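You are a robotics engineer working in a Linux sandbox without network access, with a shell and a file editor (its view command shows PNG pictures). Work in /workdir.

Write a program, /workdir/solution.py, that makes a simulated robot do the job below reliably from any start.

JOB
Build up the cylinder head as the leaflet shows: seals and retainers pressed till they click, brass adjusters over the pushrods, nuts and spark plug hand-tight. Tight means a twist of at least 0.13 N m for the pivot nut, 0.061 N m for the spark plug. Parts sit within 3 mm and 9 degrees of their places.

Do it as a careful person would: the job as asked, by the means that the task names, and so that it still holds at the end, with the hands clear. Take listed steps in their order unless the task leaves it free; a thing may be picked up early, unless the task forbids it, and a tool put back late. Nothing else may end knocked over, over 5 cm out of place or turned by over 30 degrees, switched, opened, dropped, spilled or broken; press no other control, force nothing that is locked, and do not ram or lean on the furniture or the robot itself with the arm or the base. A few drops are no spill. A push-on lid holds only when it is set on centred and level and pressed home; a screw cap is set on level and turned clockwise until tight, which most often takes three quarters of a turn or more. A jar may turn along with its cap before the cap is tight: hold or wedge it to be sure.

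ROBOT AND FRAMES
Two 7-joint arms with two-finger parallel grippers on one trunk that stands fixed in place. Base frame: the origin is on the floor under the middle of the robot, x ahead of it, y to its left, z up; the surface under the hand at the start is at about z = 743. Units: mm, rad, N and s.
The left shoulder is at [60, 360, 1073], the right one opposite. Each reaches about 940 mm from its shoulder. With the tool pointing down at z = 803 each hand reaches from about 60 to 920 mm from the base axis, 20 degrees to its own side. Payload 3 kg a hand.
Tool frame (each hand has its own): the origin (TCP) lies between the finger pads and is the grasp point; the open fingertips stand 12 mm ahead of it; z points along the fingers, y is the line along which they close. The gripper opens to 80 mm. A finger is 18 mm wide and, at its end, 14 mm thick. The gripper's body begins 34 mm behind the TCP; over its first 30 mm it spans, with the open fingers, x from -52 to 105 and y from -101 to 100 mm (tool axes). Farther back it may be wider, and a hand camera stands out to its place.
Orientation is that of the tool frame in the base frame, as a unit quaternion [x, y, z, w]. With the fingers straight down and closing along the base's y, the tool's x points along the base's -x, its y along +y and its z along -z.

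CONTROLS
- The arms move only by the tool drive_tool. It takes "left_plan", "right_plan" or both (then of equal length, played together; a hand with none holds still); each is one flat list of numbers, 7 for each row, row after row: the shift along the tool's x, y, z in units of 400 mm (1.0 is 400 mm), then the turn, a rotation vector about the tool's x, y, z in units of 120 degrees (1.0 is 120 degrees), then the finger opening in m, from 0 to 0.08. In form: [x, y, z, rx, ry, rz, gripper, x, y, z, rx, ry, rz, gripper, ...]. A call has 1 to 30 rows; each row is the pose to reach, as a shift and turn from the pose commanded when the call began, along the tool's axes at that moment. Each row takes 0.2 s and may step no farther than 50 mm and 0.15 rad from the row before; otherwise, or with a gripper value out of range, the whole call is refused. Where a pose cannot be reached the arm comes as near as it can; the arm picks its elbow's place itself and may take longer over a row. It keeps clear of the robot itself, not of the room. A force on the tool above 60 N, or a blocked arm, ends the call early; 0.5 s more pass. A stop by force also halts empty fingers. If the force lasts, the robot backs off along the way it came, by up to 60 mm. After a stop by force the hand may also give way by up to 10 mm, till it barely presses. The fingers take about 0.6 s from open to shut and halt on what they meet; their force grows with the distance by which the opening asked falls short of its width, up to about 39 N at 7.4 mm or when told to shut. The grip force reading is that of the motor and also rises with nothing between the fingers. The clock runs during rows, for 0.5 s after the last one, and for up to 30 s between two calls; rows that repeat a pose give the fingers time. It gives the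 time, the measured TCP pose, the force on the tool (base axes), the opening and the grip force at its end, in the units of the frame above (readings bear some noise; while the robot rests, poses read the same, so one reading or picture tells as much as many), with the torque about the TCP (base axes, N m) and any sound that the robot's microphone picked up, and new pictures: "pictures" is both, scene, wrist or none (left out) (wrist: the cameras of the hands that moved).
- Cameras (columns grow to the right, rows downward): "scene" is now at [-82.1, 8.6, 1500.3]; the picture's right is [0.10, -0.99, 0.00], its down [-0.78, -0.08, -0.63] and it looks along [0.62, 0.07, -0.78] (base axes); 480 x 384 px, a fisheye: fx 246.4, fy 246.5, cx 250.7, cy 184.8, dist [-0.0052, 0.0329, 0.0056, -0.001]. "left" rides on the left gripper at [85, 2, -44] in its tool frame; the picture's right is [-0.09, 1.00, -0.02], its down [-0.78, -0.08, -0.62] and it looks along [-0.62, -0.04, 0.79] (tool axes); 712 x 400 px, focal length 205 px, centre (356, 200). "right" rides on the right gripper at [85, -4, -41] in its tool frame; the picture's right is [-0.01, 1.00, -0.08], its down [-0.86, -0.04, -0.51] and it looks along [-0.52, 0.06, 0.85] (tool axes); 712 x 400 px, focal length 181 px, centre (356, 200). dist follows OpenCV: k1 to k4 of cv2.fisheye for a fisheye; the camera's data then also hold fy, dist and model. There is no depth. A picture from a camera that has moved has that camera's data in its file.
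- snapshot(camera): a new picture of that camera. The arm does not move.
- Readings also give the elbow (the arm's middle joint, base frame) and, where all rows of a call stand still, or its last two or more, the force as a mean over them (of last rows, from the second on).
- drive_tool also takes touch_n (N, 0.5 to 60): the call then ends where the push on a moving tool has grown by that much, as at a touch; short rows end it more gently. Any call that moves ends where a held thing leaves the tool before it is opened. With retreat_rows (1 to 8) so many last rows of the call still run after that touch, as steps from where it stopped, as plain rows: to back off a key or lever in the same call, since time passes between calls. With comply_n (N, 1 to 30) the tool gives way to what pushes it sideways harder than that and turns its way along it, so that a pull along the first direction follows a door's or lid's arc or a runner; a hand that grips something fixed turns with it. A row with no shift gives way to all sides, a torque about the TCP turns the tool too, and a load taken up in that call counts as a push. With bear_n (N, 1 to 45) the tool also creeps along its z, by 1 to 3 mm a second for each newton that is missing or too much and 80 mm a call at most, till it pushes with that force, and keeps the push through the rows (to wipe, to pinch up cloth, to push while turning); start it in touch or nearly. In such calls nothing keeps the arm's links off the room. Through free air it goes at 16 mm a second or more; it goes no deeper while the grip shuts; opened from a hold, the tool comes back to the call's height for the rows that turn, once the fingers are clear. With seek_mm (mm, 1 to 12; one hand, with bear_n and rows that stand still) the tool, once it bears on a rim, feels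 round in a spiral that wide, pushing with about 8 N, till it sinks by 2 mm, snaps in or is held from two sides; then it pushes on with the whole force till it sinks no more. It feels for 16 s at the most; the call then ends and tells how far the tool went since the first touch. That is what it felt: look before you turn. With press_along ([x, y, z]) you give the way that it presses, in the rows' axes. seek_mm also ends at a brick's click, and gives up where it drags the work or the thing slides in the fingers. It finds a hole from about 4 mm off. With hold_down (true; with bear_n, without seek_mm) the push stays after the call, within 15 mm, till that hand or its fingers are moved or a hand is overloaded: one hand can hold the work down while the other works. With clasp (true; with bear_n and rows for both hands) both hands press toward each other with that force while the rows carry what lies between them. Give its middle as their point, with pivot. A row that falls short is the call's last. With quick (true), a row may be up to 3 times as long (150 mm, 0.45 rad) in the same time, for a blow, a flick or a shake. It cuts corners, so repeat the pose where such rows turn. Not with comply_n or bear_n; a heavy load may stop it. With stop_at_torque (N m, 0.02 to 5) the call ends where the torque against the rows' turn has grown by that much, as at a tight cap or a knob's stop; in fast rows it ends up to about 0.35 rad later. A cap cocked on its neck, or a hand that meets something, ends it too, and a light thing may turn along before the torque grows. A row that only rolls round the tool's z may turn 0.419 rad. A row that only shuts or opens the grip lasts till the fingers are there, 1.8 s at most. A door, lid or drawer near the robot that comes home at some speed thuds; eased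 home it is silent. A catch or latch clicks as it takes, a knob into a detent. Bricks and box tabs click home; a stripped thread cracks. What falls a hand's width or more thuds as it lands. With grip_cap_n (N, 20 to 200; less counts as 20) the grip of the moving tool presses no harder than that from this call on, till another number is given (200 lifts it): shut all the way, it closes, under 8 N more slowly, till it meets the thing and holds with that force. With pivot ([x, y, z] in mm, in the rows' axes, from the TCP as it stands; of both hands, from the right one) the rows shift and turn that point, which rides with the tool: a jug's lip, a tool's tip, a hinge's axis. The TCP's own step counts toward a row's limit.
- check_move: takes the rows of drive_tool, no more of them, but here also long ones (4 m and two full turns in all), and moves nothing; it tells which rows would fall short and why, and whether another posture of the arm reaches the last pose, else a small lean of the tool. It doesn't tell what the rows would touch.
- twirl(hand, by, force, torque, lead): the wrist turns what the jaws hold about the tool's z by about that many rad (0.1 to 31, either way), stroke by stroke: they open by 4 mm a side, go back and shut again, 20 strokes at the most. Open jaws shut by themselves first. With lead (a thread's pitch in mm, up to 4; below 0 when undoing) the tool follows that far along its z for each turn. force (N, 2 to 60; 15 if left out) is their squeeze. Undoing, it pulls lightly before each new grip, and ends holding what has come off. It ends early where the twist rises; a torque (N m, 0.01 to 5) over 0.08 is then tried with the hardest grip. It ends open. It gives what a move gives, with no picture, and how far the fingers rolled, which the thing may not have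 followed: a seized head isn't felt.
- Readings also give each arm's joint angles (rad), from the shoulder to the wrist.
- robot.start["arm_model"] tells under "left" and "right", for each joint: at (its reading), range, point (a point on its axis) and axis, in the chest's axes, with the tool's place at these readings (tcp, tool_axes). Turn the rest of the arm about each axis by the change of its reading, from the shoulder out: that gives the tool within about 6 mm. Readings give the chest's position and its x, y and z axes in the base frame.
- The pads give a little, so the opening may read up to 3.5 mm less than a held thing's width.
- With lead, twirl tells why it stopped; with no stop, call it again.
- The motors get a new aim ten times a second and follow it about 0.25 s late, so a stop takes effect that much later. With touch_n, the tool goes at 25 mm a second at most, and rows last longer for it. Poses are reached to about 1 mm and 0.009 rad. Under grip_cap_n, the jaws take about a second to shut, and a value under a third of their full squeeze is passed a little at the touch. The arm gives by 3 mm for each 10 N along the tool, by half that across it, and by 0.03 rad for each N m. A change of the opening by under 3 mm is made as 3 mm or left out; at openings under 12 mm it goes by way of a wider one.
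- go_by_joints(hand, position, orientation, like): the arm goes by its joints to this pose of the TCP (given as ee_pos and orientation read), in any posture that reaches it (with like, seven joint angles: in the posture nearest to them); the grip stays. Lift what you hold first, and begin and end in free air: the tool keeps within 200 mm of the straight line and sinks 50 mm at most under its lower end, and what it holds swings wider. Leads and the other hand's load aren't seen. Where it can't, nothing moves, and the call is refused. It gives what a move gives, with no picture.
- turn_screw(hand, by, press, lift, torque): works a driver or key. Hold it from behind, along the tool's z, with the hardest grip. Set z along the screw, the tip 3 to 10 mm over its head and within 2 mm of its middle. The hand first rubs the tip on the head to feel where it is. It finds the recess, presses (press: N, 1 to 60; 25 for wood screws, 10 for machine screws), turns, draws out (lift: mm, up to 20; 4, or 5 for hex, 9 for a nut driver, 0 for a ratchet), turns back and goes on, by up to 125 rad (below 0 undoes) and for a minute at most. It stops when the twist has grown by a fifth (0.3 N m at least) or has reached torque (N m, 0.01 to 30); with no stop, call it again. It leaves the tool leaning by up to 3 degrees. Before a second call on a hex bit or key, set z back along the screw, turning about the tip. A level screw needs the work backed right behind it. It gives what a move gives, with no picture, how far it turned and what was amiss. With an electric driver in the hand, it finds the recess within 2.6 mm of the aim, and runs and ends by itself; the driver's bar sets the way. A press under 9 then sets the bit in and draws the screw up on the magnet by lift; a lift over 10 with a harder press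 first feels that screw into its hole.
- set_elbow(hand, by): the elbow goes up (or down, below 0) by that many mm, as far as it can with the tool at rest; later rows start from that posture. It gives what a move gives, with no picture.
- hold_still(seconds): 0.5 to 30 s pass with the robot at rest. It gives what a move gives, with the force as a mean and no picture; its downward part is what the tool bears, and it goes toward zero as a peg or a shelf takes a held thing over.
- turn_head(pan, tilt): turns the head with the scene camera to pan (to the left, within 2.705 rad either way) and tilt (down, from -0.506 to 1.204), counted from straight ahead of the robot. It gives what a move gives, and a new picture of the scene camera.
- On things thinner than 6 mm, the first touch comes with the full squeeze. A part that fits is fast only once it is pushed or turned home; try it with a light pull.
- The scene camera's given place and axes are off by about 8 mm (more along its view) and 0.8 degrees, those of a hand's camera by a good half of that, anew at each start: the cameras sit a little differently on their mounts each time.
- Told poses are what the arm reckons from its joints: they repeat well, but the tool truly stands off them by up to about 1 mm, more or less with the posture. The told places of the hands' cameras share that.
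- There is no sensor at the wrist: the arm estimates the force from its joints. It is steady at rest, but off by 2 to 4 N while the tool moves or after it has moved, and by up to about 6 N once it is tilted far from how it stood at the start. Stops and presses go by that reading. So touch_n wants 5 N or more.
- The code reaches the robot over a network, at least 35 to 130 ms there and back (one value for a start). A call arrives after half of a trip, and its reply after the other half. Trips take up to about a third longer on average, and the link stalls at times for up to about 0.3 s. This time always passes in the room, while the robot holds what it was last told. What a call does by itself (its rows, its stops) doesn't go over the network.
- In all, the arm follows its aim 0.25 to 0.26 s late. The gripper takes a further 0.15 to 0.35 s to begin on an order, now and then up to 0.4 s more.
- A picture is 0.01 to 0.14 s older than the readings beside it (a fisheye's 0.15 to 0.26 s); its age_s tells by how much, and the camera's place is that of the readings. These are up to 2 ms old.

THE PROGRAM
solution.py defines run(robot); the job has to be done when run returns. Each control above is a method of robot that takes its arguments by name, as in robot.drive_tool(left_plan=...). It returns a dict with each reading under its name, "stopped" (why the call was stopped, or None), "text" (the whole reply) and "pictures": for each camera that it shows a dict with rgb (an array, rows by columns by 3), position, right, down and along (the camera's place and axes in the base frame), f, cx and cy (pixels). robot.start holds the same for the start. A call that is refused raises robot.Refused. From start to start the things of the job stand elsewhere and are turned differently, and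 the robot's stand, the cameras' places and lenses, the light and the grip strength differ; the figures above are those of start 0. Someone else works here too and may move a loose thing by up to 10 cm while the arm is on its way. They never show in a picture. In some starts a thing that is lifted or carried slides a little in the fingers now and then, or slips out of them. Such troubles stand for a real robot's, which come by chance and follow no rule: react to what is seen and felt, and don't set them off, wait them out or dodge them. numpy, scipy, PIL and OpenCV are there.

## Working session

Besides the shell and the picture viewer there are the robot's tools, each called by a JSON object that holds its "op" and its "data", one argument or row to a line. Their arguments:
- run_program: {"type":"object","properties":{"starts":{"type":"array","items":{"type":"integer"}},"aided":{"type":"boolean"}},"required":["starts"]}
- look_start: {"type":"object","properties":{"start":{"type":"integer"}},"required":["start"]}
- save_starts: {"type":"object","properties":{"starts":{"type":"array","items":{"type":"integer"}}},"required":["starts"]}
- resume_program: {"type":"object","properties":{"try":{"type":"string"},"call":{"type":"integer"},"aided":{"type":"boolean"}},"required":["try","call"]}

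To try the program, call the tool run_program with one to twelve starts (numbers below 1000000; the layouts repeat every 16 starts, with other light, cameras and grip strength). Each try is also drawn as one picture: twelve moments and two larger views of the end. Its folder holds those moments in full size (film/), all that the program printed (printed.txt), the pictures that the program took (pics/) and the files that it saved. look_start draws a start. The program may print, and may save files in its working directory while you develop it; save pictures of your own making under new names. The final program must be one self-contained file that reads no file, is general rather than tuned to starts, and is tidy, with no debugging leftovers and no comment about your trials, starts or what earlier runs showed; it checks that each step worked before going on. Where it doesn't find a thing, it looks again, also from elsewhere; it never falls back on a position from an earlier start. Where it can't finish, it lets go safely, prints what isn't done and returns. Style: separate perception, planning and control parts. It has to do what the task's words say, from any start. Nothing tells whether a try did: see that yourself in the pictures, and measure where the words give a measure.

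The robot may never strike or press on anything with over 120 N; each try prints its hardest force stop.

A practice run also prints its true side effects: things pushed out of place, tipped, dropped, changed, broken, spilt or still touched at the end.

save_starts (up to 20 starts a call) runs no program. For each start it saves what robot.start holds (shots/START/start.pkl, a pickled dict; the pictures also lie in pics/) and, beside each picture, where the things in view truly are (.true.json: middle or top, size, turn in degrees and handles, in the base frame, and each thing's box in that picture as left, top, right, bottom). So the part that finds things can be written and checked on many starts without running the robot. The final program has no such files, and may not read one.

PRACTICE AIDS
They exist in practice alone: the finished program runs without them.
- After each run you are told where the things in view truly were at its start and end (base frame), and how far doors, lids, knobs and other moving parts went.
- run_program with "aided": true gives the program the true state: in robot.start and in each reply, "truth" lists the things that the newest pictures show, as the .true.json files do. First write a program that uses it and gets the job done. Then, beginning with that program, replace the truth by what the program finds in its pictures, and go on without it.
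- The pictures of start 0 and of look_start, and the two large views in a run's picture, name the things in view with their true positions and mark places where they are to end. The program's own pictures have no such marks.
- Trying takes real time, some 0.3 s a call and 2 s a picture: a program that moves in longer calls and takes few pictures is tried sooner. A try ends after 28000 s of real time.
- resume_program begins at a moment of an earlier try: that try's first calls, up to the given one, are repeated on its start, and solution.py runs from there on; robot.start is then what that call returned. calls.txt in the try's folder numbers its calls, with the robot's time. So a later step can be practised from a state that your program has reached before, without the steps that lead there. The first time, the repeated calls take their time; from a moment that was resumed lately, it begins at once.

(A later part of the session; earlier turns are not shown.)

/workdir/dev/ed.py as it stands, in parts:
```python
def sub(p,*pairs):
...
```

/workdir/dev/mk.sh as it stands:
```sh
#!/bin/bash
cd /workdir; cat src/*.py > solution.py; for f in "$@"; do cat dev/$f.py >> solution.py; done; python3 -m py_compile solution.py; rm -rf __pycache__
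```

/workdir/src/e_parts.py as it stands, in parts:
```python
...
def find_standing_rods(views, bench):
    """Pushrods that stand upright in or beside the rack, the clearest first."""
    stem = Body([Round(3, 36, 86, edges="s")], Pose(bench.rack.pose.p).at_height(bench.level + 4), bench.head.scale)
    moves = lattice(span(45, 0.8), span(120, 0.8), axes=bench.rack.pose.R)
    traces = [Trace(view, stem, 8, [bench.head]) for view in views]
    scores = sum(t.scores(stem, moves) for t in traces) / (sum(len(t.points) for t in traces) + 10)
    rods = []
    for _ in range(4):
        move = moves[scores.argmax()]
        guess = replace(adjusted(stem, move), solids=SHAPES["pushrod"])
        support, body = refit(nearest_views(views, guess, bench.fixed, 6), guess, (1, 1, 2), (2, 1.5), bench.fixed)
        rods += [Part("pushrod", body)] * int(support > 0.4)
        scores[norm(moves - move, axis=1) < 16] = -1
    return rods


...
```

```bash
cd /workdir && cat src/h_arm.py src/i_crew.py dev/rec.py dev/drop.py dev/ed.py dev/r19.py dev/par.sh dev/calls.py
```

```text
# ======================================================================================
# Control: one arm
# ======================================================================================

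TOUCH = 7.0


class Setback(Exception):
    """A step went wrong in a way that a fresh look and another try may mend."""


class FellShort(Setback):
    """A move through what seemed free air did not arrive."""


def eased_rows(a, b, stride):
    """Stances from a to b, no more than stride apart, that start and end gently."""
    needed = max(norm(b.p - a.p) / stride, a.angle_to(b) / 0.135)
    if needed < 1e-3:
        return []
    for count in itertools.count(1):
        steps = np.minimum(np.minimum(np.arange(count) + 1, count - np.arange(count)), 3) / 3
        steps = np.maximum(steps, min(1, 2 / stride))
        if steps.sum() >= needed:
            return [a.toward(b, share) for share in np.cumsum(steps) / steps.sum()]


class Arm:
    """Drives a hand through stances; keeps track of the pose last commanded and of what it holds."""

    def __init__(self, robot, hand):
        self.robot, self.hand = robot, hand
        self.reply = robot.start
        self.asked = self.opening
        self.held, self.held_width = None, 0.0
        self.clicks = 0
        self.fix = np.zeros(6)
        self.mounts = []
        self.accept_pose()

    def reading(self, name):
        return self.reply[f"{self.hand}_{name}"]

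    @property
    def pose(self):
        axes = Rotation.from_quat(self.reading("orientation")).as_matrix()
        return Pose(self.reading("ee_pos"), axes)

    @property
    def measured(self):
        return stance_of(self.hand, self.pose, self.reading("joint angles")[6])

    @property
    def opening(self):
        return min(float(self.reading("opening")), 80.0)

    @property
    def force(self):
        return np.array(self.reading("ft_force"), float)

    @property
    def lost_its_load(self):
        return self.held is not None and self.opening < min(self.held_width - 3, 0.6 * self.held_width)

    @property
    def mount(self):
        """The camera's told place in the tool frame."""
        axes = Rotation.from_matrix([m.R for m in self.mounts]).mean().as_matrix()
        return Pose(np.mean([m.p for m in self.mounts], 0), axes)

    def accept_pose(self):
        """Take the measured pose for the commanded one, after a call that moved by itself."""
        self.aim, self.stance = self.pose, self.measured

    def order(self, control, **arguments):
        try:
            self.reply = control(**arguments)
        except self.robot.Refused as refusal:
            raise Setback(f"the robot refused ({refusal})") from refusal
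        self.clicks += any(sound in str(self.reply.get("heard")) for sound in ("snap", "click"))

    def plan_for(self, poses):
        numbers = []
        for pose in poses:
            step = self.aim.inverse() @ pose
            numbers += [*(step.p / 400), *(turn_vector(step.R) / rad(120)), self.asked / 1000]
        return {f"{self.hand}_plan": [float(n) for n in numbers]}

    def can_follow(self, way):
        rows = [stance.pose for stance in steps_along([self.stance, *way], 600, 1.3)[1:31]]
        try:
            return "every row is in reach" in self.robot.check_move(**self.plan_for(rows))["text"]
        except self.robot.Refused:
            return False

    def rows_along(self, way, stride):
        return [row for a, b in zip((self.stance, *way), way) for row in eased_rows(a, b, stride)] or [way[-1]]

    def play(self, rows, picture=False, **options):
        plan = self.plan_for(row.pose for row in rows)
        self.order(self.robot.drive_tool, **plan, pictures="wrist" if picture else "none", **options)
        stopped, reached = self.reply["stopped"], self.pose.p
        if stopped and "row's line" not in stopped:
            self.accept_pose()
        else:
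            ends = steps_along([self.stance, *rows], 0.2) if stopped else rows[-1:]
            self.stance = min(ends, key=lambda stance: norm(stance.p - reached))
            self.aim = self.stance.pose
        if self.lost_its_load:
            raise Setback(f"the {self.held.kind} slipped out of the fingers")
        return stopped

    def straighten(self):
        """Turn a hand that a stop has left aslant back to its stance."""
        slant = norm(turn_vector(self.aim.R.T @ self.stance.pose.R))
        if slant > 0.06:
            poses = (self.aim.toward(self.stance.pose, share) for share in shares(slant, 0.1))
            self.order(self.robot.drive_tool, **self.plan_for(poses))
            self.accept_pose()

    def drive(self, rows, opening=None, picture=False, **options):
        """Play any number of rows; gives why they were stopped, or None."""
        self.straighten()
        self.asked = self.asked if opening is None else opening
        while rows:
            batch = list(itertools.takewhile(lambda row: self.stance.angle_to(row) < 3, rows[:30]))
            rows = rows[len(batch):]
            if self.play(batch, picture and not rows, **options):
                break
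        return self.reply["stopped"]

    def go(self, *way, stride=45, opening=None, picture=False):
        """Move through free air."""
        stopped = self.drive(self.rows_along(way, stride) + [way[-1]] * picture, opening, picture)
        miss = way[-1].pose.inverse() @ self.pose
        if norm(self.force) < 2 * TOUCH:
            self.aim = self.aim.toward(self.pose, 1.0 if norm(miss.p) > 2.5 else 0.3)
        if stopped or norm(miss.p) > 10 or norm(turn_vector(miss.R)) > 0.1:
            self.accept_pose()
            raise FellShort(f"a move fell short ({stopped})")

    def feel(self, *way, stride=4, picture=False):
        """Move slowly till something is touched; gives the distance that is left."""
        self.drive(self.rows_along(way, stride), picture=picture, touch_n=TOUCH)
        return norm(way[-1].p - self.pose.p)

    def insert(self, height, near):
        """Lower the held part, feeling round for its stem or bore; gives whether it came near the height."""
        for width in (3, 5, 0):
            self.feel(self.stance.at_height(height - 4), stride=3)
            if self.pose.p[2] - height < near:
                return True
            if width:
                down = [float(n) for n in -self.aim.R[2]]
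                outcome = self.drive([self.stance] * 8, bear_n=9, seek_mm=width, press_along=down)
                near += 1.5 * ("held from two sides" in str(outcome))
                self.accept_pose()
        return False

    def press(self, limit, depth):
        """Push down, giving way sideways, till a click, the limit of force or the depth; then ease off."""
        clicks, floor = self.clicks, self.stance.moved(-Z * depth)
        self.feel(floor, stride=3)
        idle = self.force
        for _ in range(22):
            if self.clicks > clicks or self.force[2] > limit or self.pose.p[2] < floor.p[2]:
                break
            step = min(3.0, (limit + 3 - self.force[2]) / 4.5)
            if self.play([self.stance.moved((self.force - idle) * [0.1, 0.1, 0] - Z * step)]):
                break
        self.play([replace(self.stance, p=self.pose.p + Z * rise) for rise in (-2, 0, 0)])

    def twirl(self, by, torque, lead):
        """Screw in what stands between the fingers; gives the turn made and whether it came tight."""
        self.order(self.robot.twirl, hand=self.hand, by=float(by), force=60, torque=torque, lead=float(lead))
        self.asked = self.opening
        self.accept_pose()
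        return abs(float(self.reply.get("fingers rolled", 0))), "torque asked" in str(self.reply["stopped"])

    def shut(self):
        self.drive([self.stance] * 2, opening=0.0, picture=True)
        self.held_width = self.opening

    def release(self, opening):
        self.held = None
        if norm(self.pose.p - self.aim.p) > 1.5:
            self.play([replace(self.stance, p=self.pose.p)])
        self.drive([self.stance] * 2, opening=min(opening, 80.0))

    def raise_elbow(self):
        """Keep the arm from drifting, move by move, into a twisted posture."""
        if abs(self.reading("joint angles")[2]) > 0.4:
            with suppress(Setback):
                self.order(self.robot.set_elbow, hand=self.hand, by=250)
                self.accept_pose()

    @property
    def flipped(self):
        return abs(self.reading("joint angles")[4]) > 2

    def swing_to(self, stance):
        """Go to a stance by the joints, into a posture like the one at the start."""
        self.order(self.robot.go_by_joints, hand=self.hand, position=stance.p.tolist(),
                   orientation=Rotation.from_matrix(stance.pose.R).as_quat().tolist(),
                   like=list(self.robot.start[f"{self.hand}_joint angles"]))
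        self.accept_pose()

    def view(self):
        """The hand camera's picture of the present moment."""
        if self.hand not in (self.reply.get("pictures") or {}):
            self.reply = {**self.reply, "pictures": self.robot.snapshot(camera=self.hand)["pictures"]}
        picture = self.reply["pictures"][self.hand]
        self.mounts.append(self.pose.inverse() @ told_camera(picture))
        return View(self.hand, picture, self.mount, self.fix, self.opening)


# ======================================================================================
# Control: getting about and looking round
# ======================================================================================

TRANSIT_HEIGHT = 1075.0


class Impasse(Exception):
    """The job cannot be taken any further."""


class Crew:
    """Moves the two arms over the bench, one at a time, and finds out what is where."""

    def __init__(self, robot):
        self.arms = {hand: Arm(robot, hand) for hand in HANDS}
        self.arm = self.arms["left"]
        self.bench = None
        self.failures = []  # stances that did not work; one that is listed twice is not tried again
        self.tour_shifts = itertools.cycle([(0, 0, 0), (60, 0, 0), (0, 90, 0), (0, -90, 0), (-50, 0, 0)])

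    @property
    def cameras(self):
        return {hand: arm.mount @ Pose(arm.fix[:3]) for hand, arm in self.arms.items()}

    @property
    def clicks(self):
        return sum(arm.clicks for arm in self.arms.values())

    def planner(self, part=None):
        return Planner(self.bench, self.cameras, part, self.arm.hand)

    def use(self, hand):
        """Make a hand the working one, with the other out of its way. Both are empty."""
        if self.arm.flipped:
            self.unwind()
        for arm in self.arms.values():
            if arm.hand != hand and norm(arm.stance.p - rest_stance(arm.hand).p) > 20:
                self.arm = arm
                self.travel(rest_stance(arm.hand))
        self.arm = self.arms[hand]
        return self.arm

    def unwind(self):
        """Take an arm whose wrist has flipped over high up, and swing it back to rest."""
        with suppress(Setback):
            self.arm.go(self.arm.stance.at_height(TRANSIT_HEIGHT), stride=25)
        if self.arm.pose.p[2] > TRANSIT_HEIGHT - 40:
            with suppress(Setback):
                self.arm.swing_to(rest_stance(self.arm.hand))

    def travel(self, goal, opening=None, picture=False):
        arm = self.arm
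        if self.bench is None:
            way = [arm.stance.at_height(TRANSIT_HEIGHT), goal.at_height(TRANSIT_HEIGHT), goal]
        else:
            widest = max(arm.opening, opening or 0)
            way = Room(self.bench, self.cameras).route(arm.hand, arm.stance, goal, widest, arm.held)
        try:
            arm.go(*way, opening=opening, picture=picture)
        except FellShort:
            self.failures += [goal, goal]
            raise
        if not arm.held:
            arm.raise_elbow()

    def look(self, stance, opening=None):
        self.travel(stance, opening, picture=True)
        return self.arm.view()

    def rise(self):
        """Lift the hand straight up, clear of everything near it."""
        arm = self.arm
        height = Room(self.bench, self.cameras).safe_height(arm.hand, arm.stance, 80, arm.held)
        arm.go(arm.stance.at_height(max(height, arm.stance.p[2])), stride=25)

    def first_followable(self, options):
        """The first (grasp, stance, ...) for which the robot confirms that it can get to both."""
        room, refusals = Room(self.bench, self.cameras), Counter()
        for option in itertools.islice(options, 200):
            grasp, stance = option[:2]
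            key = grasp.hand, round(4 * grasp.stance.yaw), round(4 * stance.yaw)
            barred = any(sum(map(s.resembles, self.failures)) >= 2 for s in (grasp.stance, stance))
            if refusals[key] < 2 and refusals.total() < 30 and not barred:
                arm = self.use(grasp.hand)
                way = room.route(arm.hand, arm.stance, grasp.stance, grasp.opening)
                if arm.can_follow(way + room.route(arm.hand, grasp.stance, stance, grasp.opening, grasp.held)):
                    return option
                refusals[key] += 1
        return None

    def tour(self, head):
        """Views of the whole table from both hands, from other places each time."""
        views, shift = [], head.pose.R @ next(self.tour_shifts)
        for hand in sorted(HANDS, key=lambda h: h != self.arm.hand):
            arm = self.use(hand)
            for index, stance in enumerate(survey_stances(hand, adjusted(head, shift))):
                (arm.go if index and not self.bench else self.travel)(stance, opening=80, picture=True)
                views.append(arm.view())
        return views

    def overviews(self):
        """Pairs of views from high up: first from where the hands are, then from elsewhere."""
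        yield [arm.view() for arm in self.arms.values()]
        for x, y in ((430, 60), (430, 300), (600, 160)):
            yield [self.look(Stance(np.array([x, y * SIDE[self.use(hand).hand], TRANSIT_HEIGHT]), 0.0), 80)
                   for hand in HANDS]

    def survey(self, kinds):
        for views in self.overviews():
            guess = find_head(views)
            if guess:
                views += self.tour(guess)
                self.bench = find_bench(views, guess)
            if self.bench:
                self.bench.loose = find_parts(views, self.bench, kinds, tumbled=False)
                return
        raise Impasse("the cylinder head was not found")

    def search(self, kinds, near=None):
        """Look for missing parts round the place where one was last seen, then all over the table."""
        bench = self.bench
        if near is not None:
            hand = min(HANDS, key=lambda h: norm(near - SHOULDER[h]) - 120 * (h == self.arm.hand))
            self.use(hand)
            views = [self.look(stance, 80) for stance in self.planner().search_stances(hand, near)]
            found = find_parts(views, bench, kinds, tumbled=True, near=near)
            bench.loose += found
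            if found:
                return
        bench.loose += find_parts(self.tour(bench.head), bench, kinds, tumbled=True)




import pickle as _pickle, traceback as _tb
class _Rec:
    def __init__(s, robot):
        s.robot=robot; s.Refused=robot.Refused; s.start=robot.start; s.log=[('start',{},s.slim(robot.start))]
    def slim(s, r):
        r=dict(r); r['pictures']={c:{k:v for k,v in p.items() if k!='rgb'} for c,p in (r.get('pictures') or {}).items()}; return r
    def __getattr__(s, name):
        def call(**kw):
            try: r=getattr(s.robot,name)(**kw)
            except s.Refused as e: s.log.append((name,kw,str(e))); raise
            s.log.append((name,kw,s.slim(r))); return r
        return call
_run=run
def run(robot):
    rec=_Rec(robot)
    try: _run(rec)
    except Exception: print(_tb.format_exc()[-900:])
    _pickle.dump(rec.log,open('log.pkl','wb'))
_build=Fitter.build
def _b(self):
    try: _build(self)
    except (Impasse,Setback): raise
    except Exception: print(_tb.format_exc()[-700:]); raise
Fitter.build=_b

_play=Arm.play; _dropped=Counter()
def _mode(robot): return int(round(robot.start['pictures']['left']['f']*10))%3
def _dropping(self,rows,picture=False,**options):
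    m=_mode(self.robot)
    if m and self.held is not None and len(rows)>11 and not options and (self.held.kind!='pushrod' or m==1) and not _dropped[self.held.kind] and self.held_width<30:
        _dropped[self.held.kind]+=1; k=int(4+(abs(self.pose.p[0])*10)%6); plan=self.plan_for(r.pose for r in rows[:k+3]+[rows[k+2]]*5); v=plan[f'{self.hand}_plan']
        for i in range(k,k+3): v[7*i+6]=(self.held_width+8)/1000
        self.order(self.robot.drive_tool,**plan,pictures='none'); self.accept_pose(); print('DROP',k,end=' ')
        return _play(self,[self.stance]*4)
    return _play(self,rows,picture,**options)
Arm.play=_dropping
_survey=Crew.survey
def _flipping(self,kinds):
    _survey(self,kinds)
    if _mode(self.arm.robot)==0:
        print('FLIP')
        for kind in ('seal','retainer','nut'):
            p=next(p for p in self.bench.loose if p.kind==kind); p.body=turned_over(p).body
Crew.survey=_flipping
def sub(p,*pairs):
    p='/workdir/src/'+p if '/' not in p else p; s=open(p).read()
    for a,b in pairs:
        if isinstance(a,tuple):
            i=s.index(a[0]); j=s.index(a[1],i) if a[1] else len(s); s=s[:i]+b+s[j:]
        else:
            assert a in s,a; s=s.replace(a,b,1)
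    open(p,'w').write(s)
from lib import *
os.environ['NEW']='1'
for tag in sys.argv[1:]:
    R=replay(tag); print('==',tag,'replayed to',R.n,'of',len(R.log))
#!/bin/bash
# par.sh script args... : split args over two processes
export OMP_NUM_THREADS=1 OPENBLAS_NUM_THREADS=1; cd /workdir/dev; f=$1; shift; n=$(( ($#+1)/2 ))
python3 $f "${@:1:$n}" > /tmp/o1 2>&1 & python3 $f "${@:$((n+1))}" > /tmp/o2 2>&1; wait; cat /tmp/o1 /tmp/o2
import sys,glob,pickle,numpy as np
tag=sys.argv[1]; d=sorted(glob.glob(f'/workdir/runs/*_start{tag}' if '_' not in tag else f'/workdir/runs/{tag}'))[-1]
L=pickle.load(open(d+'/log.pkl','rb')); a,b=(list(map(int,sys.argv[2:]))+[len(L)])[:2]; a%=len(L)
for n in range(a,min(b+1,len(L))):
    name,kw,r=L[n]; h=kw.get('hand') or kw.get('camera') or ('left' if 'left_plan' in kw else 'right')
    o={k:(np.round(v,2).tolist() if not isinstance(v,str) else v) for k,v in kw.items() if 'plan' not in k and k not in('hand','press_along','pictures')}
    if isinstance(r,str): print(n,name,'REFUSED',r[:200]); continue
    if name=='check_move': print(n,name,r['text'][:200]); continue
    if h+'_ee_pos' not in r: print(n,name); continue
    print(n,name[:5],h[0],len(kw.get(h+'_plan',[]))//7,'t%.0f'%r['t'],*r[h+'_ee_pos'],'F',*np.round(r[h+'_ft_force']).astype(int),'op',r[h+'_opening'],'P'*bool(r['pictures']),*[f'{k[:5]}={v}' for k,v in o.items() if k not in('touch_n','force','lead')],str(r['stopped'] or '').split('hand): ')[-1].replace('the force on the tool changed by as much as was asked','TOUCH').split(';')[0][:60],r.get('heard') or '',r.get('fingers rolled',''))
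```

```bash
cd /workdir && cat > dev/x.py <<'EOF'
from ed import sub
sub('e_parts.py',('int(support > 0.4)','int(support > 0.36)'))
EOF
cd dev && python3 x.py && cd .. && dev/mk.sh drop rec && time dev/par.sh r19.py 021_start85 021_start88 2>&1 | tail -30; cat dev/lib.py
```

```text
DROP 7 seal: the seal slipped out of the fingers
spring: the spring is not where it was
DROP 7 spring: the spring slipped out of the fingers
DROP 5 retainer: the retainer slipped out of the fingers
retainer: a move fell short (None)
== 021_start85 replayed to 136 of 461
DROP 9 seal: the seal slipped out of the fingers
DROP 8 spring: the spring slipped out of the fingers
== 021_start88 replayed to 119 of 374
import glob,pickle,json,os,sys,time
for _f in sorted(glob.glob('/workdir/src/*.py')): exec(compile(open(_f).read(),_f,'exec'))
from util import load,montage,truth
np.set_printoptions(suppress=True,linewidth=170,precision=3)
def overlay(view,bodies,zoom=4,others=(),pad=12,size=None):
    T=[Trace(view,b,2,others) for b in bodies]
    px=np.concatenate([t.pixels for t in T])
    if not len(px): px=view.project(bodies[0].pose.p[None])
    lo=np.clip(px.min(0)-pad,0,view.size-10).astype(int);hi=np.clip(px.max(0)+pad,lo+8,view.size).astype(int)
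    if size: zoom=size/max(hi-lo)
    im=cv2.resize(view.rgb[lo[1]:hi[1],lo[0]:hi[0]],None,fx=zoom,fy=zoom,interpolation=cv2.INTER_CUBIC)
    for t in T:
        m,w=t.match(np.zeros(len(t.pixels)),0.6)
        for p,ww in zip(t.pixels,w):
            q=((p-lo+.5)*zoom-.5)
            cv2.circle(im,(int(q[0]*16),int(q[1]*16)),14,(0,255,255) if ww>.4 else (255,0,0),-1,cv2.LINE_AA,4)
    return np.ascontiguousarray(im[::-1,::-1])
def mkview(r,h,fix,mount=None):
    tool=Pose(r[h+'_ee_pos'],Rotation.from_quat(r[h+'_orientation']).as_matrix())
    if mount is None: mount=tool.inverse()@told_camera(r['pictures'][h])
    return View(h,r['pictures'][h],mount,fix,r[h+'_opening'])
def meanmount(rs,h):
    ms=[Pose(r[h+'_ee_pos'],Rotation.from_quat(r[h+'_orientation']).as_matrix()).inverse()@told_camera(r['pictures'][h]) for r in rs]
    return Pose(np.mean([m.p for m in ms],0),Rotation.from_matrix([m.R for m in ms]).mean().as_matrix())
def surveys():
    return {int(f.split('_start')[1].split('/')[0]):f for f in sorted(glob.glob('/workdir/runs/*/survey.pkl'))}
def load_survey(s):
    st,log,p,R,sc=load(surveys()[s]); fx={h:np.zeros(6) for h in HANDS}
    log=[(h,st) for h in HANDS]+log
    M={h:meanmount([r for k,r in log if k==h],h) for h in HANDS}
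    return [mkview(r,h,fx[h],M[h]) for h,r in log],Body(HEAD,Pose(p,R),sc)
KIND={'pivot nut':'nut','pushrod':'pushrod','rocker arm':'rocker','spark plug':'plug','spring retainer':'retainer','stem seal':'seal','valve spring':'spring','leaflet':'leaflet'}
def truth_all(s):
    out=[]
    for k in (s%16,s%16+16,s%16+32):
        for t in truth(k):
            if not any(o['name']==t['name'] and norm(np.subtract(o['centre'],t['centre']))<12 for o in out): out.append(t)
    for t in out: t['kind']=KIND[t['name']]
    return out
def load_cal(s):
    V,_=load_survey(s); p,R,sc,fx=load(f'/tmp/cal{s}.pkl')
    for v,f in zip(V,fx): v.fix[:]=f
    return V,Body(HEAD,Pose(p,R),sc)
def load_scene(s):
    V,h=load_cal(s); r,l=[Body(S,Pose(p,R),sc) for S,(p,R,sc) in zip((RACK,LEAFLET),load(f'/tmp/fix{s}.pkl'))]
    return V,h,r,l
EXTRA={4:[('stem seal',[754,-51,747],61)]}
def true_bodies(s,h):
    out=[];tz=h.place([0,0,-DECK_HEIGHT])[2]; T=truth_all(s); z0=np.median([t['foot_top_z'][0] for t in T])
    T+=[dict(kind=KIND[n],centre=c,yaw=y,foot_top_z=[z0,0]) for n,c,y in EXTRA.get(s%16,[])]
    for t in T:
        k=t['kind'];c=np.array(t['centre'],float);R=turn(Z*rad(t['yaw']+90)); up=t['foot_top_z'][0]-z0; c[2]=tz+(up if up>2.5 else 0)
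        if k=='leaflet': continue
        if k=='plug': R=turn(Z*rad(t['yaw']))@turn(Y*np.pi/2)@turn(Z*np.pi/2); c=c+Z*10.3*h.scale-R[:,2]*35*h.scale
        out.append((k,Body(SHAPES[k],Pose(c,R),h.scale)))
    return out
def rundir(tag):
    return sorted(glob.glob(f'/workdir/runs/*_start{tag}' if '_' not in str(tag) else f'/workdir/runs/{tag}'))[-1]
class Replay:
    class Refused(Exception): pass
    class End(BaseException): pass
    def __init__(s,tag,until=1e9):
        s.dir=rundir(tag); s.log=load(s.dir+'/log.pkl'); s.n=0; s.until=until; s.files={(n,c):f for c in ('left','right','scene') for n,f in zip([n for n,e in enumerate(s.log) if not isinstance(e[2],str) and c in e[2]['pictures']],sorted(glob.glob(f'{s.dir}/pics/*_{c}.png')))}; s.start=s.reply(0)
    def reply(s,n):
        r=s.log[n][2]
        if isinstance(r,str): raise s.Refused(r)
        return {**r,'pictures':{c:{**p,'rgb':cv2.imread(s.files[n,c])[:,:,::-1]} for c,p in r['pictures'].items()}}
    def __getattr__(s,name):
        def call(**kw):
            s.n+=1
            if s.n>=len(s.log) or s.n>s.until or s.log[s.n][0]!=name: raise s.End(s.n,name)
            return s.reply(s.n)
        return call

def replay(tag,until=1e9,**spies):
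    R=Replay(tag,until); import types; M=types.ModuleType('old'); sys.modules['old']=M; G=M.__dict__; src='/workdir/solution.py' if os.environ.get('NEW') else R.dir+'/solution.py'; exec(compile(open(src).read(),src,'exec'),G); R.G=G
    def spy(name,fn):
        own,attr=name.split('__',1) if '__' in name else ('',name); own=G[own] if own else M; old=getattr(own,attr)
        def new(*a,**k):
            r=old(*a,**k); fn(R,r,*a,**k); return r
        setattr(own,attr,new)
    for k,f in spies.items(): spy(k,f)
    try: G['_run'](R)
    except R.End as e: pass
    return R
def true_near(R,p,n=None):
    T=R.log[n or R.n][2].get('truth',[]); return min(T,key=lambda t:norm(np.subtract(t['centre'],p))) if T else None
def port(o,G=None):
    """Objects of a replayed program as objects of the present source."""
    n=type(o).__name__
    if n=='Pose': return Pose(o.p,o.R)
    if n=='Body':
        S=next((globals()[k] for k in ('HEAD','RACK','LEAFLET','TABLE') if o.solids is G.get(k)),None) or next((SHAPES[k] for k in SHAPES if o.solids is G['SHAPES'][k]),None) or [Prism(o.solids[0].corners,-1,0)]
        return Body(S,port(o.pose),o.scale)
    if n=='Part': return Part(o.kind,port(o.body,G),getattr(o,'disturbed',False))
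    if n=='Bench': return Bench(*[port(getattr(o,k),G) for k in ('head','rack','leaflet','table','loose','fitted')])
    if n=='list': return [port(x,G) for x in o]
    if n=='dict': return {k:port(x,G) for k,x in o.items()}
    return o
def state_at(tag,n):
    import io,contextlib
    S={}
    with contextlib.redirect_stdout(io.StringIO()): R=replay(tag,n,Crew____init__=lambda R,r,crew,*a:S.update(crew=crew))
    return port(S['crew'].bench,R.G),port(S['crew'].cameras)
def plan_picture(bench,marks=(),zoom=1.2):
    r=Relief(bench,bench.part_bodies(),fixed_relief(bench)); im=cv2.applyColorMap(np.uint8(np.clip(np.sqrt((r.heights-r.level).clip(0)/260)*255,0,255)),cv2.COLORMAP_VIRIDIS)[:,:,::-1].copy()
    c=r.cells(bench.table.place(np.c_[bench.table.solids[0].corners,np.zeros(len(bench.table.solids[0].corners))])); cv2.polylines(im,[np.int32(np.c_[c[1],c[0]])],True,(255,255,255))
    for pts,col in marks:
        for x,y in zip(*r.cells(np.atleast_2d(pts))): cv2.circle(im,(int(y),int(x)),2,col,-1)
    return cv2.resize(im[220:900,200:1320][::-1,::-1],None,fx=zoom,fy=zoom)
def events(what):
    for f in sorted(glob.glob('/workdir/keep/ev_*.pkl')):
        for e in load(f):
            if e['what']==what: yield e
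def fullview(d): return View(**{**d,'picture':{**d['picture'],'rgb':cv2.imdecode(d['picture']['rgb'],1)}})
real	0m21.862s
user	0m39.370s
sys	0m0.483s
```

{"op": "run_program", "data": {
  "starts": [92,95,76,83,89,53,91,97],
  "aided": true
}}

```text
start 92: the program ran to its end; ended at 1411 s after 445 calls; force stops 0; side effects: none; picture: runs/022_start92/film.png
truly, at the start (base frame, mm): valve spring middle [567.0, 314.0, 747.0], turned 8.0 degrees; pushrod middle [778.0, -191.0, 784.0], turned 86.0 degrees; rocker arm middle [599.0, 3.0, 742.0], turned -74.0 degrees; valve spring middle [549.0, 115.0, 747.0], turned -170.0 degrees; pushrod middle [774.0, -243.0, 784.0], turned 86.0 degrees; rocker arm middle [626.0, -221.0, 742.0], turned -86.0 degrees; stem seal middle [719.0, 263.0, 738.0], turned 167.0 degrees; spring retainer middle [533.0, -258.0, 737.0], turned -56.0 degrees; pivot nut middle [600.0, 123.0, 739.0], turned 150.0 degrees; stem seal middle [594.0, 211.0, 738.0], turned -60.0 degrees; spring retainer middle [792.0, 403.0, 737.0], turned 117.0 degrees; pivot nut middle [783.0, -377.0, 739.0], turned 36.0 degrees; spark plug middle [518.0, -132.0, 743.0], turned -178.0 degrees
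truly, at the end (base frame, mm): valve spring middle [728.0, 56.0, 833.0], turned 9.0 degrees; pushrod middle [780.0, 5.0, 814.0], turned 75.0 degrees; rocker arm middle [755.0, 55.0, 868.0], turned -94.0 degrees; valve spring middle [725.0, 9.0, 833.0], turned -171.0 degrees; rocker arm middle [752.0, 8.0, 868.0], turned -94.0 degrees; spring retainer middle [725.0, 9.0, 852.0], turned -70.0 degrees; pivot nut middle [753.0, 7.0, 877.0], turned -71.0 degrees; spring retainer middle [729.0, 56.0, 852.0], turned 116.0 degrees; pivot nut middle [756.0, 54.0, 877.0], turned 51.0 degrees; spark plug middle [748.0, -50.0, 843.0], turned 131.0 degrees
FLIP
seal: the seal slipped out of the fingers
seal: a move fell short (stopped in row 1 (right hand): the held thing left the tool; the commanded pose is now the measured one)
seal: the seal lies another way
seal: it does not come fast; it may be upside down or cocked
retainer: the retainer slipped out of the fingers
pushrod: it lies where the hands cannot get at it
nut: the nut slipped out of the fingers
The cylinder head is built up.

start 95: the program ran to its end; ended at 506 s after 227 calls; force stops 0; side effects: vg seal1 on the floor; picture: runs/022_start95/film.png
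truly, at the start (base frame, mm): valve spring middle [449.0, -63.0, 757.0], turned -173.0 degrees; pushrod middle [641.0, -304.0, 791.0], turned 88.0 degrees; rocker arm middle [453.0, -138.0, 753.0], turned 79.0 degrees; valve spring middle [522.0, 91.0, 757.0], turned -81.0 degrees; pushrod middle [639.0, -352.0, 791.0], turned 88.0 degrees; rocker arm middle [668.0, 57.0, 753.0], turned -156.0 degrees; stem seal middle [410.0, 195.0, 750.0], turned -35.0 degrees; spring retainer middle [471.0, 291.0, 749.0], turned 172.0 degrees; pivot nut middle [395.0, 85.0, 751.0], turned 161.0 degrees; stem seal middle [496.0, -406.0, 750.0], turned 116.0 degrees; spring retainer middle [435.0, -189.0, 749.0], turned 86.0 degrees; pivot nut middle [556.0, 139.0, 751.0], turned -17.0 degrees; spark plug middle [450.0, -367.0, 754.0], turned -169.0 degrees
truly, at the end (base frame, mm): valve spring middle [449.0, -63.0, 757.0], turned -173.0 degrees; pushrod middle [641.0, -304.0, 791.0], turned 88.0 degrees; rocker arm middle [453.0, -138.0, 753.0], turned 79.0 degrees; valve spring middle [522.0, 91.0, 757.0], turned -81.0 degrees; pushrod middle [639.0, -352.0, 791.0], turned 88.0 degrees; rocker arm middle [668.0, 57.0, 753.0], turned -156.0 degrees; stem seal middle [584.0, -59.0, 832.0], turned -35.0 degrees; spring retainer middle [471.0, 291.0, 749.0], turned 172.0 degrees; pivot nut middle [395.0, 85.0, 751.0], turned 161.0 degrees; spring retainer middle [435.0, -189.0, 749.0], turned 86.0 degrees; pivot nut middle [556.0, 139.0, 751.0], turned -17.0 degrees; spark plug middle [450.0, -367.0, 754.0], turned -169.0 degrees
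FLIP
seal: the seal is not where it was
seal: it is nowhere to be seen
seal: it is nowhere to be seen
seal: it is nowhere to be seen
seal: it is nowhere to be seen
seal: it is nowhere to be seen
seal: it is nowhere to be seen
Stopped: Impasse('the seal could not be fitted')
Not done: seal, spring, spring, retainer, retainer, pushrod, pushrod, rocker, rocker, nut, nut, plug

start 76: the program ran to its end; ended at 1366 s after 527 calls; force stops 0; side effects: none; picture: runs/022_start76/film.png
truly, at the start (base frame, mm): valve spring middle [567.0, 314.0, 747.0], turned 8.0 degrees; pushrod middle [778.0, -191.0, 784.0], turned 86.0 degrees; rocker arm middle [599.0, 3.0, 742.0], turned -74.0 degrees; valve spring middle [549.0, 115.0, 747.0], turned -170.0 degrees; pushrod middle [774.0, -243.0, 784.0], turned 86.0 degrees; rocker arm middle [626.0, -221.0, 742.0], turned -86.0 degrees; stem seal middle [719.0, 263.0, 738.0], turned 167.0 degrees; spring retainer middle [533.0, -258.0, 737.0], turned -56.0 degrees; pivot nut middle [600.0, 123.0, 739.0], turned 150.0 degrees; stem seal middle [594.0, 211.0, 738.0], turned -60.0 degrees; spring retainer middle [792.0, 403.0, 737.0], turned 117.0 degrees; pivot nut middle [764.0, -352.0, 739.0], turned -60.0 degrees; spark plug middle [518.0, -132.0, 743.0], turned -178.0 degrees
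truly, at the end (base frame, mm): valve spring middle [728.0, 56.0, 833.0], turned 9.0 degrees; pushrod middle [780.0, 5.0, 814.0], turned 81.0 degrees; rocker arm middle [756.0, 54.0, 868.0], turned -94.0 degrees; valve spring middle [725.0, 10.0, 833.0], turned -170.0 degrees; rocker arm middle [752.0, 7.0, 868.0], turned -95.0 degrees; spring retainer middle [729.0, 56.0, 852.0], turned -56.0 degrees; pivot nut middle [756.0, 54.0, 877.0], turned -132.0 degrees; spring retainer middle [725.0, 9.0, 852.0], turned 151.0 degrees; pivot nut middle [741.0, 9.0, 878.0], turned -177.0 degrees; spark plug middle [518.0, -132.0, 743.0], turned -178.0 degrees
FLIP
seal: it does not come fast; it may be upside down or cocked
seal: the seal lies another way
retainer: the retainer is not where it was
nut: the nut lies another way
the nut has slid in the fingers
nut: the fingers met something
nut: it is not on the head
nut: it is nowhere to be seen
nut: it is nowhere to be seen
nut: it is nowhere to be seen
nut: it is nowhere to be seen
nut: it is nowhere to be seen
nut: it is nowhere to be seen
Stopped: Impasse('the nut could not be fitted')
Not done: nut, plug

start 83: the program ran to its end; ended at 1404 s after 428 calls; force stops 0; side effects: none; picture: runs/022_start83/film.png
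truly, at the start (base frame, mm): valve spring middle [431.0, 25.0, 751.0], turned 43.0 degrees; pushrod middle [661.0, -319.0, 785.0], turned 86.0 degrees; rocker arm middle [449.0, -228.0, 747.0], turned -71.0 degrees; valve spring middle [602.0, 173.0, 751.0], turned -129.0 degrees; pushrod middle [658.0, -367.0, 785.0], turned 86.0 degrees; rocker arm middle [571.0, -440.0, 747.0], turned 58.0 degrees; stem seal middle [540.0, -293.0, 744.0], turned -17.0 degrees; spring retainer middle [465.0, 123.0, 742.0], turned 35.0 degrees; pivot nut middle [712.0, 8.0, 745.0], turned -126.0 degrees; stem seal middle [530.0, -38.0, 744.0], turned 169.0 degrees; spring retainer middle [573.0, -285.0, 742.0], turned -44.0 degrees; pivot nut middle [650.0, 146.0, 745.0], turned -71.0 degrees; spark plug middle [516.0, -405.0, 748.0], turned 1.0 degrees; leaflet middle [864.0, -157.0, 864.0], turned -90.0 degrees
truly, at the end (base frame, mm): 
DROP 5 seal: the seal slipped out of the fingers
DROP 6 spring: the spring slipped out of the fingers
DROP 9 retainer: the retainer slipped out of the fingers
DROP 6 rocker: the rocker slipped out of the fingers
rocker: the grip missed
rocker: the grip missed
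rocker: the grip missed
rocker: the grip missed
DROP 8 nut: the nut slipped out of the fingers
DROP 8 plug: the plug slipped out of the fingers
The cylinder head is built up.

start 89: the program ran to its end; ended at 835 s after 331 calls; force stops 0; side effects: none; picture: runs/022_start89/film.png
truly, at the start (base frame, mm): valve spring middle [438.0, 129.0, 746.0], turned -169.0 degrees; pushrod middle [674.0, -56.0, 780.0], turned 92.0 degrees; rocker arm middle [424.0, 361.0, 742.0], turned 176.0 degrees; valve spring middle [395.0, 213.0, 746.0], turned 61.0 degrees; pushrod middle [703.0, -125.0, 780.0], turned 104.0 degrees; rocker arm middle [565.0, -117.0, 742.0], turned 43.0 degrees; stem seal middle [424.0, 67.0, 739.0], turned -8.0 degrees; spring retainer middle [745.0, -38.0, 738.0], turned -103.0 degrees; pivot nut middle [368.0, 152.0, 740.0], turned 64.0 degrees; stem seal middle [469.0, 479.0, 739.0], turned -58.0 degrees; spring retainer middle [449.0, 8.0, 738.0], turned 160.0 degrees; spark plug middle [490.0, -116.0, 744.0], turned -34.0 degrees; leaflet middle [846.0, 91.0, 859.0], turned -77.0 degrees
truly, at the end (base frame, mm): valve spring middle [579.0, 100.0, 825.0], turned -161.0 degrees; pushrod middle [617.0, 154.0, 807.0], turned 89.0 degrees; rocker arm middle [424.0, 361.0, 742.0], turned 176.0 degrees; valve spring middle [568.0, 140.0, 825.0], turned 61.0 degrees; pushrod middle [690.0, -20.0, 752.0], turned -114.0 degrees; rocker arm middle [565.0, -117.0, 742.0], turned 43.0 degrees; spring retainer middle [579.0, 100.0, 842.0], turned -101.0 degrees; pivot nut middle [368.0, 152.0, 740.0], turned 64.0 degrees; spring retainer middle [568.0, 141.0, 842.0], turned 159.0 degrees; spark plug middle [490.0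, -116.0, 744.0], turned -34.0 degrees
DROP 9 seal: the seal slipped out of the fingers
DROP 9 spring: the spring slipped out of the fingers
DROP 5 retainer: the retainer slipped out of the fingers
DROP 4 pushrod: the pushrod slipped out of the fingers
pushrod: it lies where the hands cannot get at it
pushrod: it lies where the hands cannot get at it
pushrod: it lies where the hands cannot get at it
pushrod: it lies where the hands cannot get at it
pushrod: it is nowhere to be seen
pushrod: it lies where the hands cannot get at it
pushrod: it is nowhere to be seen
pushrod: it lies where the hands cannot get at it
Stopped: Impasse('the pushrod could not be fitted')
Not done: pushrod, rocker, rocker, nut, nut, plug

start 53: the program ran to its end; ended at 710 s after 268 calls; force stops 0; side effects: none; picture: runs/022_start53/film.png
truly, at the start (base frame, mm): valve spring middle [543.0, -18.0, 750.0], turned 2.0 degrees; pushrod middle [706.0, -358.0, 784.0], turned 83.0 degrees; rocker arm middle [621.0, -346.0, 746.0], turned 66.0 degrees; valve spring middle [669.0, 123.0, 750.0], turned -71.0 degrees; pushrod middle [700.0, -405.0, 784.0], turned 83.0 degrees; rocker arm middle [502.0, -159.0, 746.0], turned 2.0 degrees; stem seal middle [547.0, -143.0, 742.0], turned 122.0 degrees; spring retainer middle [606.0, -284.0, 741.0], turned -19.0 degrees; pivot nut middle [647.0, -422.0, 743.0], turned 94.0 degrees; stem seal middle [577.0, 27.0, 742.0], turned 177.0 degrees; pivot nut middle [557.0, -272.0, 743.0], turned 111.0 degrees; spark plug middle [670.0, -247.0, 765.0], turned -44.0 degrees
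truly, at the end (base frame, mm): valve spring middle [671.0, -109.0, 829.0], turned 3.0 degrees; pushrod middle [707.0, -357.0, 784.0], turned 85.0 degrees; rocker arm middle [621.0, -346.0, 746.0], turned 66.0 degrees; valve spring middle [666.0, -150.0, 829.0], turned 46.0 degrees; pushrod middle [799.0, -276.0, 740.0], turned 20.0 degrees; rocker arm middle [502.0, -159.0, 746.0], turned 1.0 degrees; spring retainer middle [671.0, -108.0, 847.0], turned -99.0 degrees; pivot nut middle [647.0, -422.0, 743.0], turned 94.0 degrees; spring retainer middle [781.0, -191.0, 741.0], turned 47.0 degrees; pivot nut middle [557.0, -272.0, 743.0], turned 111.0 degrees; spark plug middle [506.0, -222.0, 747.0], turned 74.0 degrees
DROP 5 seal: the seal slipped out of the fingers
DROP 6 spring: the spring slipped out of the fingers
DROP 5 retainer: the retainer slipped out of the fingers
DROP 8 retainer: the pushrod slipped out of the fingers
DROP 8 retainer: the plug slipped out of the fingers
retainer: it lies where the hands cannot get at it
retainer: it lies where the hands cannot get at it
retainer: it lies where the hands cannot get at it
retainer: it lies where the hands cannot get at it
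retainer: it lies where the hands cannot get at it
retainer: it lies where the hands cannot get at it
Stopped: Impasse('the retainer could not be fitted')
Not done: retainer, pushrod, pushrod, rocker, rocker, nut, nut, plug

start 91: the program ran to its end; ended at 841 s after 370 calls; force stops 0; side effects: none; picture: runs/022_start91/film.png
truly, at the start (base frame, mm): valve spring middle [538.0, 556.0, 749.0], turned 17.0 degrees; pushrod middle [723.0, 7.0, 786.0], turned 100.0 degrees; rocker arm middle [678.0, -43.0, 745.0], turned -157.0 degrees; valve spring middle [577.0, 323.0, 749.0], turned -177.0 degrees; pushrod middle [740.0, -68.0, 786.0], turned 100.0 degrees; rocker arm middle [511.0, 85.0, 745.0], turned 64.0 degrees; stem seal middle [456.0, 507.0, 741.0], turned 72.0 degrees; spring retainer middle [525.0, 408.0, 740.0], turned 169.0 degrees; pivot nut middle [675.0, 328.0, 742.0], turned -15.0 degrees; stem seal middle [496.0, -40.0, 741.0], turned -102.0 degrees; spring retainer middle [546.0, -62.0, 740.0], turned -117.0 degrees; pivot nut middle [498.0, 212.0, 742.0], turned 137.0 degrees; spark plug middle [837.0, -96.0, 746.0], turned 81.0 degrees
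truly, at the end (base frame, mm): valve spring middle [623.0, 211.0, 835.0], turned 17.0 degrees; pushrod middle [677.0, 220.0, 815.0], turned 87.0 degrees; rocker arm middle [678.0, -43.0, 745.0], turned -157.0 degrees; valve spring middle [632.0, 166.0, 835.0], turned -25.0 degrees; pushrod middle [675.0, -24.0, 750.0], turned -35.0 degrees; rocker arm middle [511.0, 85.0, 745.0], turned 64.0 degrees; spring retainer middle [624.0, 211.0, 854.0], turned 169.0 degrees; pivot nut middle [675.0, 328.0, 742.0], turned -15.0 degrees; spring retainer middle [632.0, 166.0, 854.0], turned -118.0 degrees; pivot nut middle [498.0, 212.0, 742.0], turned 137.0 degrees; spark plug middle [837.0, -96.0, 746.0], turned 81.0 degrees; top tool cabinet drawer middle [80.0, -777.0, 848.0], slid to 0.0 (shut 0.0, open 375.0)
truly, parts that move: top tool cabinet drawer slides from 0 (shut) to 375 (open) mm: 0 at the start, 0 to 0 on the way, 0 at the end
DROP 7 seal: the seal slipped out of the fingers
DROP 5 spring: the spring slipped out of the fingers
DROP 6 retainer: the retainer slipped out of the fingers
DROP 7 pushrod: the pushrod slipped out of the fingers
pushrod: it is nowhere to be seen
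pushrod: it lies where the hands cannot get at it
pushrod: it lies where the hands cannot get at it
pushrod: it lies where the hands cannot get at it
pushrod: it lies where the hands cannot get at it
pushrod: it is nowhere to be seen
pushrod: it is nowhere to be seen
pushrod: it lies where the hands cannot get at it
pushrod: it lies where the hands cannot get at it
Stopped: Impasse('the pushrod could not be fitted')
Not done: pushrod, rocker, rocker, nut, nut, plug

start 97: the program ran to its end; ended at 1496 s after 492 calls; force stops 0; side effects: none; picture: runs/022_start97/film.png
truly, at the start (base frame, mm): pushrod middle [546.0, -192.0, 786.0], turned 92.0 degrees; rocker arm middle [320.0, -147.0, 745.0], turned -171.0 degrees; valve spring middle [600.0, -12.0, 749.0], turned 30.0 degrees; pushrod middle [549.0, -244.0, 786.0], turned 92.0 degrees; rocker arm middle [283.0, 262.0, 745.0], turned -103.0 degrees; spring retainer middle [436.0, 257.0, 740.0], turned -80.0 degrees; pivot nut middle [469.0, -137.0, 742.0], turned -84.0 degrees; stem seal middle [500.0, 224.0, 741.0], turned 12.0 degrees; spring retainer middle [610.0, 69.0, 740.0], turned 47.0 degrees; pivot nut middle [707.0, 264.0, 742.0], turned 54.0 degrees; spark plug middle [623.0, -350.0, 746.0], turned -177.0 degrees; leaflet middle [740.0, -11.0, 859.0], turned -87.0 degrees
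truly, at the end (base frame, mm): valve spring middle [468.0, 47.0, 834.0], turned -49.0 degrees; rocker arm middle [495.0, 48.0, 868.0], turned -88.0 degrees; valve spring middle [472.0, 2.0, 834.0], turned 170.0 degrees; pushrod middle [524.0, 4.0, 815.0], turned -27.0 degrees; rocker arm middle [497.0, 2.0, 868.0], turned -88.0 degrees; spring retainer middle [469.0, 47.0, 853.0], turned -80.0 degrees; pivot nut middle [498.0, 3.0, 877.0], turned -8.0 degrees; spring retainer middle [471.0, 2.0, 853.0], turned 64.0 degrees; pivot nut middle [496.0, 48.0, 877.0], turned 108.0 degrees; spark plug middle [500.0, -53.0, 843.0], turned 52.0 degrees
DROP 8 seal: the seal slipped out of the fingers
DROP 5 spring: the spring slipped out of the fingers
the spring has slid in the fingers
DROP 7 retainer: the retainer slipped out of the fingers
DROP 4 retainer: the pushrod slipped out of the fingers
DROP 8 rocker: the rocker slipped out of the fingers
DROP 8 nut: the nut slipped out of the fingers
nut: the nut lies another way
DROP 8 plug: the plug slipped out of the fingers
The cylinder head is built up.
```

```bash
cd /workdir/dev && python3 calls.py 022_start95 14 75
```

```text
14 drive r 9 t44 427.5 -114.1 982.7 F 2 1 -1 op 80.1 P   
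15 drive r 8 t46 521.4 -6.5 982.2 F -2 1 -1 op 80.1 P   
16 drive r 12 t62 466.9 -376.1 983.4 F 2 -1 1 op 80.1 P   
17 drive r 9 t64 705.8 -414.0 1052.3 F 0 0 -1 op 80.1 P   
18 drive r 15 t68 703.2 -203.6 1052.5 F 0 2 0 op 80.1 P   
19 drive r 9 t71 563.8 -169.7 982.8 F -1 0 -2 op 80.1 P   
20 drive r 9 t73 486.1 -116.3 983.3 F 2 2 0 op 80.1 P   
21 drive r 8 t75 579.9 -8.8 983.9 F 0 -1 -1 op 80.1 P   
22 drive r 16 t79 329.9 -540.4 1108.3 F 3 1 -2 op 80.1    
23 drive l 12 t82 487.3 223.9 981.9 F 0 0 1 op 80.1 P   
24 drive l 9 t84 728.3 245.2 1052.4 F 0 0 1 op 80.1 P   
25 drive l 15 t88 710.3 35.1 1052.2 F 0 0 1 op 80.1 P   
26 set_e l 0 t89 710.5 35.3 1052.3 F 0 -1 2 op 80.1  by=250   
27 snapshot
28 drive l 9 t92 570.0 11.7 983.4 F 0 -1 0 op 80.1 P   
29 drive l 9 t94 488.5 -35.8 982.7 F 1 0 0 op 80.1 P   
30 drive l 8 t96 574.9 -149.8 982.7 F 0 0 1 op 80.1 P   
31 drive l 19 t104 331.4 540.3 1109.4 F 2 -2 1 op 80.1    
32 set_e l 0 t105 331.9 539.8 1109.8 F 0 -1 1 op 80.1  by=250   
33 check_move every row is in reach
34 drive r 21 t110 407.4 194.9 811.4 F 1 0 -2 op 29.4 P   
35 drive r 14 t114 408.8 194.8 761.9 F 2 0 0 op 29.4 P   
36 drive r 2 t115 408.8 194.7 762.0 F 2 0 1 op 10.4 P   
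37 drive r 21 t120 582.8 -58.8 896.6 F 0 1 0 op 10.4    
38 drive r 6 t122 582.9 -58.6 882.1 F 1 0 0 op 10.4 P   
39 drive r 3 t123 583.0 -58.3 879.5 F 1 0 -1 op 10.4    
40 drive r 15 t126 583.2 -58.6 844.8 F 1 1 -1 op 10.4  TOUCH  
41 drive r 2 t128 583.2 -58.6 844.8 F 1 1 -1 op 19.5    
42 drive r 5 t130 583.1 -58.8 903.5 F 1 0 0 op 19.5    
43 drive r 3 t131 583.0 -58.7 903.6 F 1 -1 1 op 49.4 P   
44 drive r 5 t132 583.1 -58.6 879.8 F 1 1 0 op 16.4 P   
45 drive r 9 t135 583.9 -59.1 853.3 F 1 0 1 op 16.4    
46 drive r 2 t136 583.9 -59.1 853.3 F 1 0 1 op 9.1    
47 drive r 4 t138 583.7 -59.1 850.1 F 0 0 1 op 9.1  TOUCH  
48 drive r 1 t138 583.8 -59.0 850.0 F -2 -2 6 op 9.1    
49 drive r 1 t139 583.8 -59.0 849.9 F -2 -3 12 op 9.1    
50 drive r 1 t140 583.8 -59.0 849.8 F -4 -4 18 op 8.8    
51 drive r 1 t141 583.8 -59.0 849.7 F -6 -4 24 op 8.8    
52 drive r 1 t142 583.8 -59.0 849.6 F -6 -4 30 op 8.6    
53 drive r 1 t142 583.6 -59.2 848.6 F -8 -7 34 op 8.6   snap 
54 drive r 3 t144 583.6 -59.1 848.8 F 0 0 1 op 9.1    
55 drive r 5 t145 583.3 -58.8 903.3 F 1 2 -1 op 9.1    
56 drive r 3 t147 583.3 -59.0 903.2 F 0 2 -1 op 49.9 P   
57 check_move every row is in reach
58 drive r 21 t153 494.8 -407.3 814.1 F 0 -1 1 op 29.9 P   
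59 drive r 14 t157 494.7 -407.6 763.5 F 0 1 -2 op 29.9 P   
60 drive r 2 t158 494.7 -407.6 763.5 F 0 1 -2 op 10.4 P   
61 drive r 25 t164 450.9 15.7 780.4 F -1 1 1 op 10.4    
62 drive r 11 t166 450.4 15.6 760.4 F -1 2 -1 op 10.4  TOUCH  
63 drive r 2 t168 450.3 15.0 760.1 F -1 1 -1 op 21.3    
64 drive r 4 t169 450.4 15.3 798.5 F 0 -2 -1 op 21.3    
65 check_move every row is in reach
66 drive r 11 t173 450.5 5.3 808.8 F 0 2 -1 op 29.4 P   
67 drive r 15 t177 454.3 7.8 758.0 F 0 2 1 op 29.4 P   
68 drive r 2 t178 454.2 7.8 757.9 F 0 2 1 op 11.7 P   
69 drive r 21 t183 450.0 4.9 778.2 F -2 1 0 op 11.4    
70 drive r 11 t186 450.0 5.1 757.8 F 1 -1 -1 op 11.4  TOUCH  
71 drive r 2 t187 450.0 5.1 758.0 F -1 1 0 op 22.6    
72 drive r 4 t188 449.9 4.7 802.6 F 0 3 -1 op 22.6    
73 check_move every row is in reach
74 drive r 7 t191 451.0 5.2 809.8 F 0 2 0 op 29.4 P  thud, thud 
75 set_e r 0 t192 451.3 5.1 810.0 F 1 1 -1 op 29.4  by=250  thud 
```

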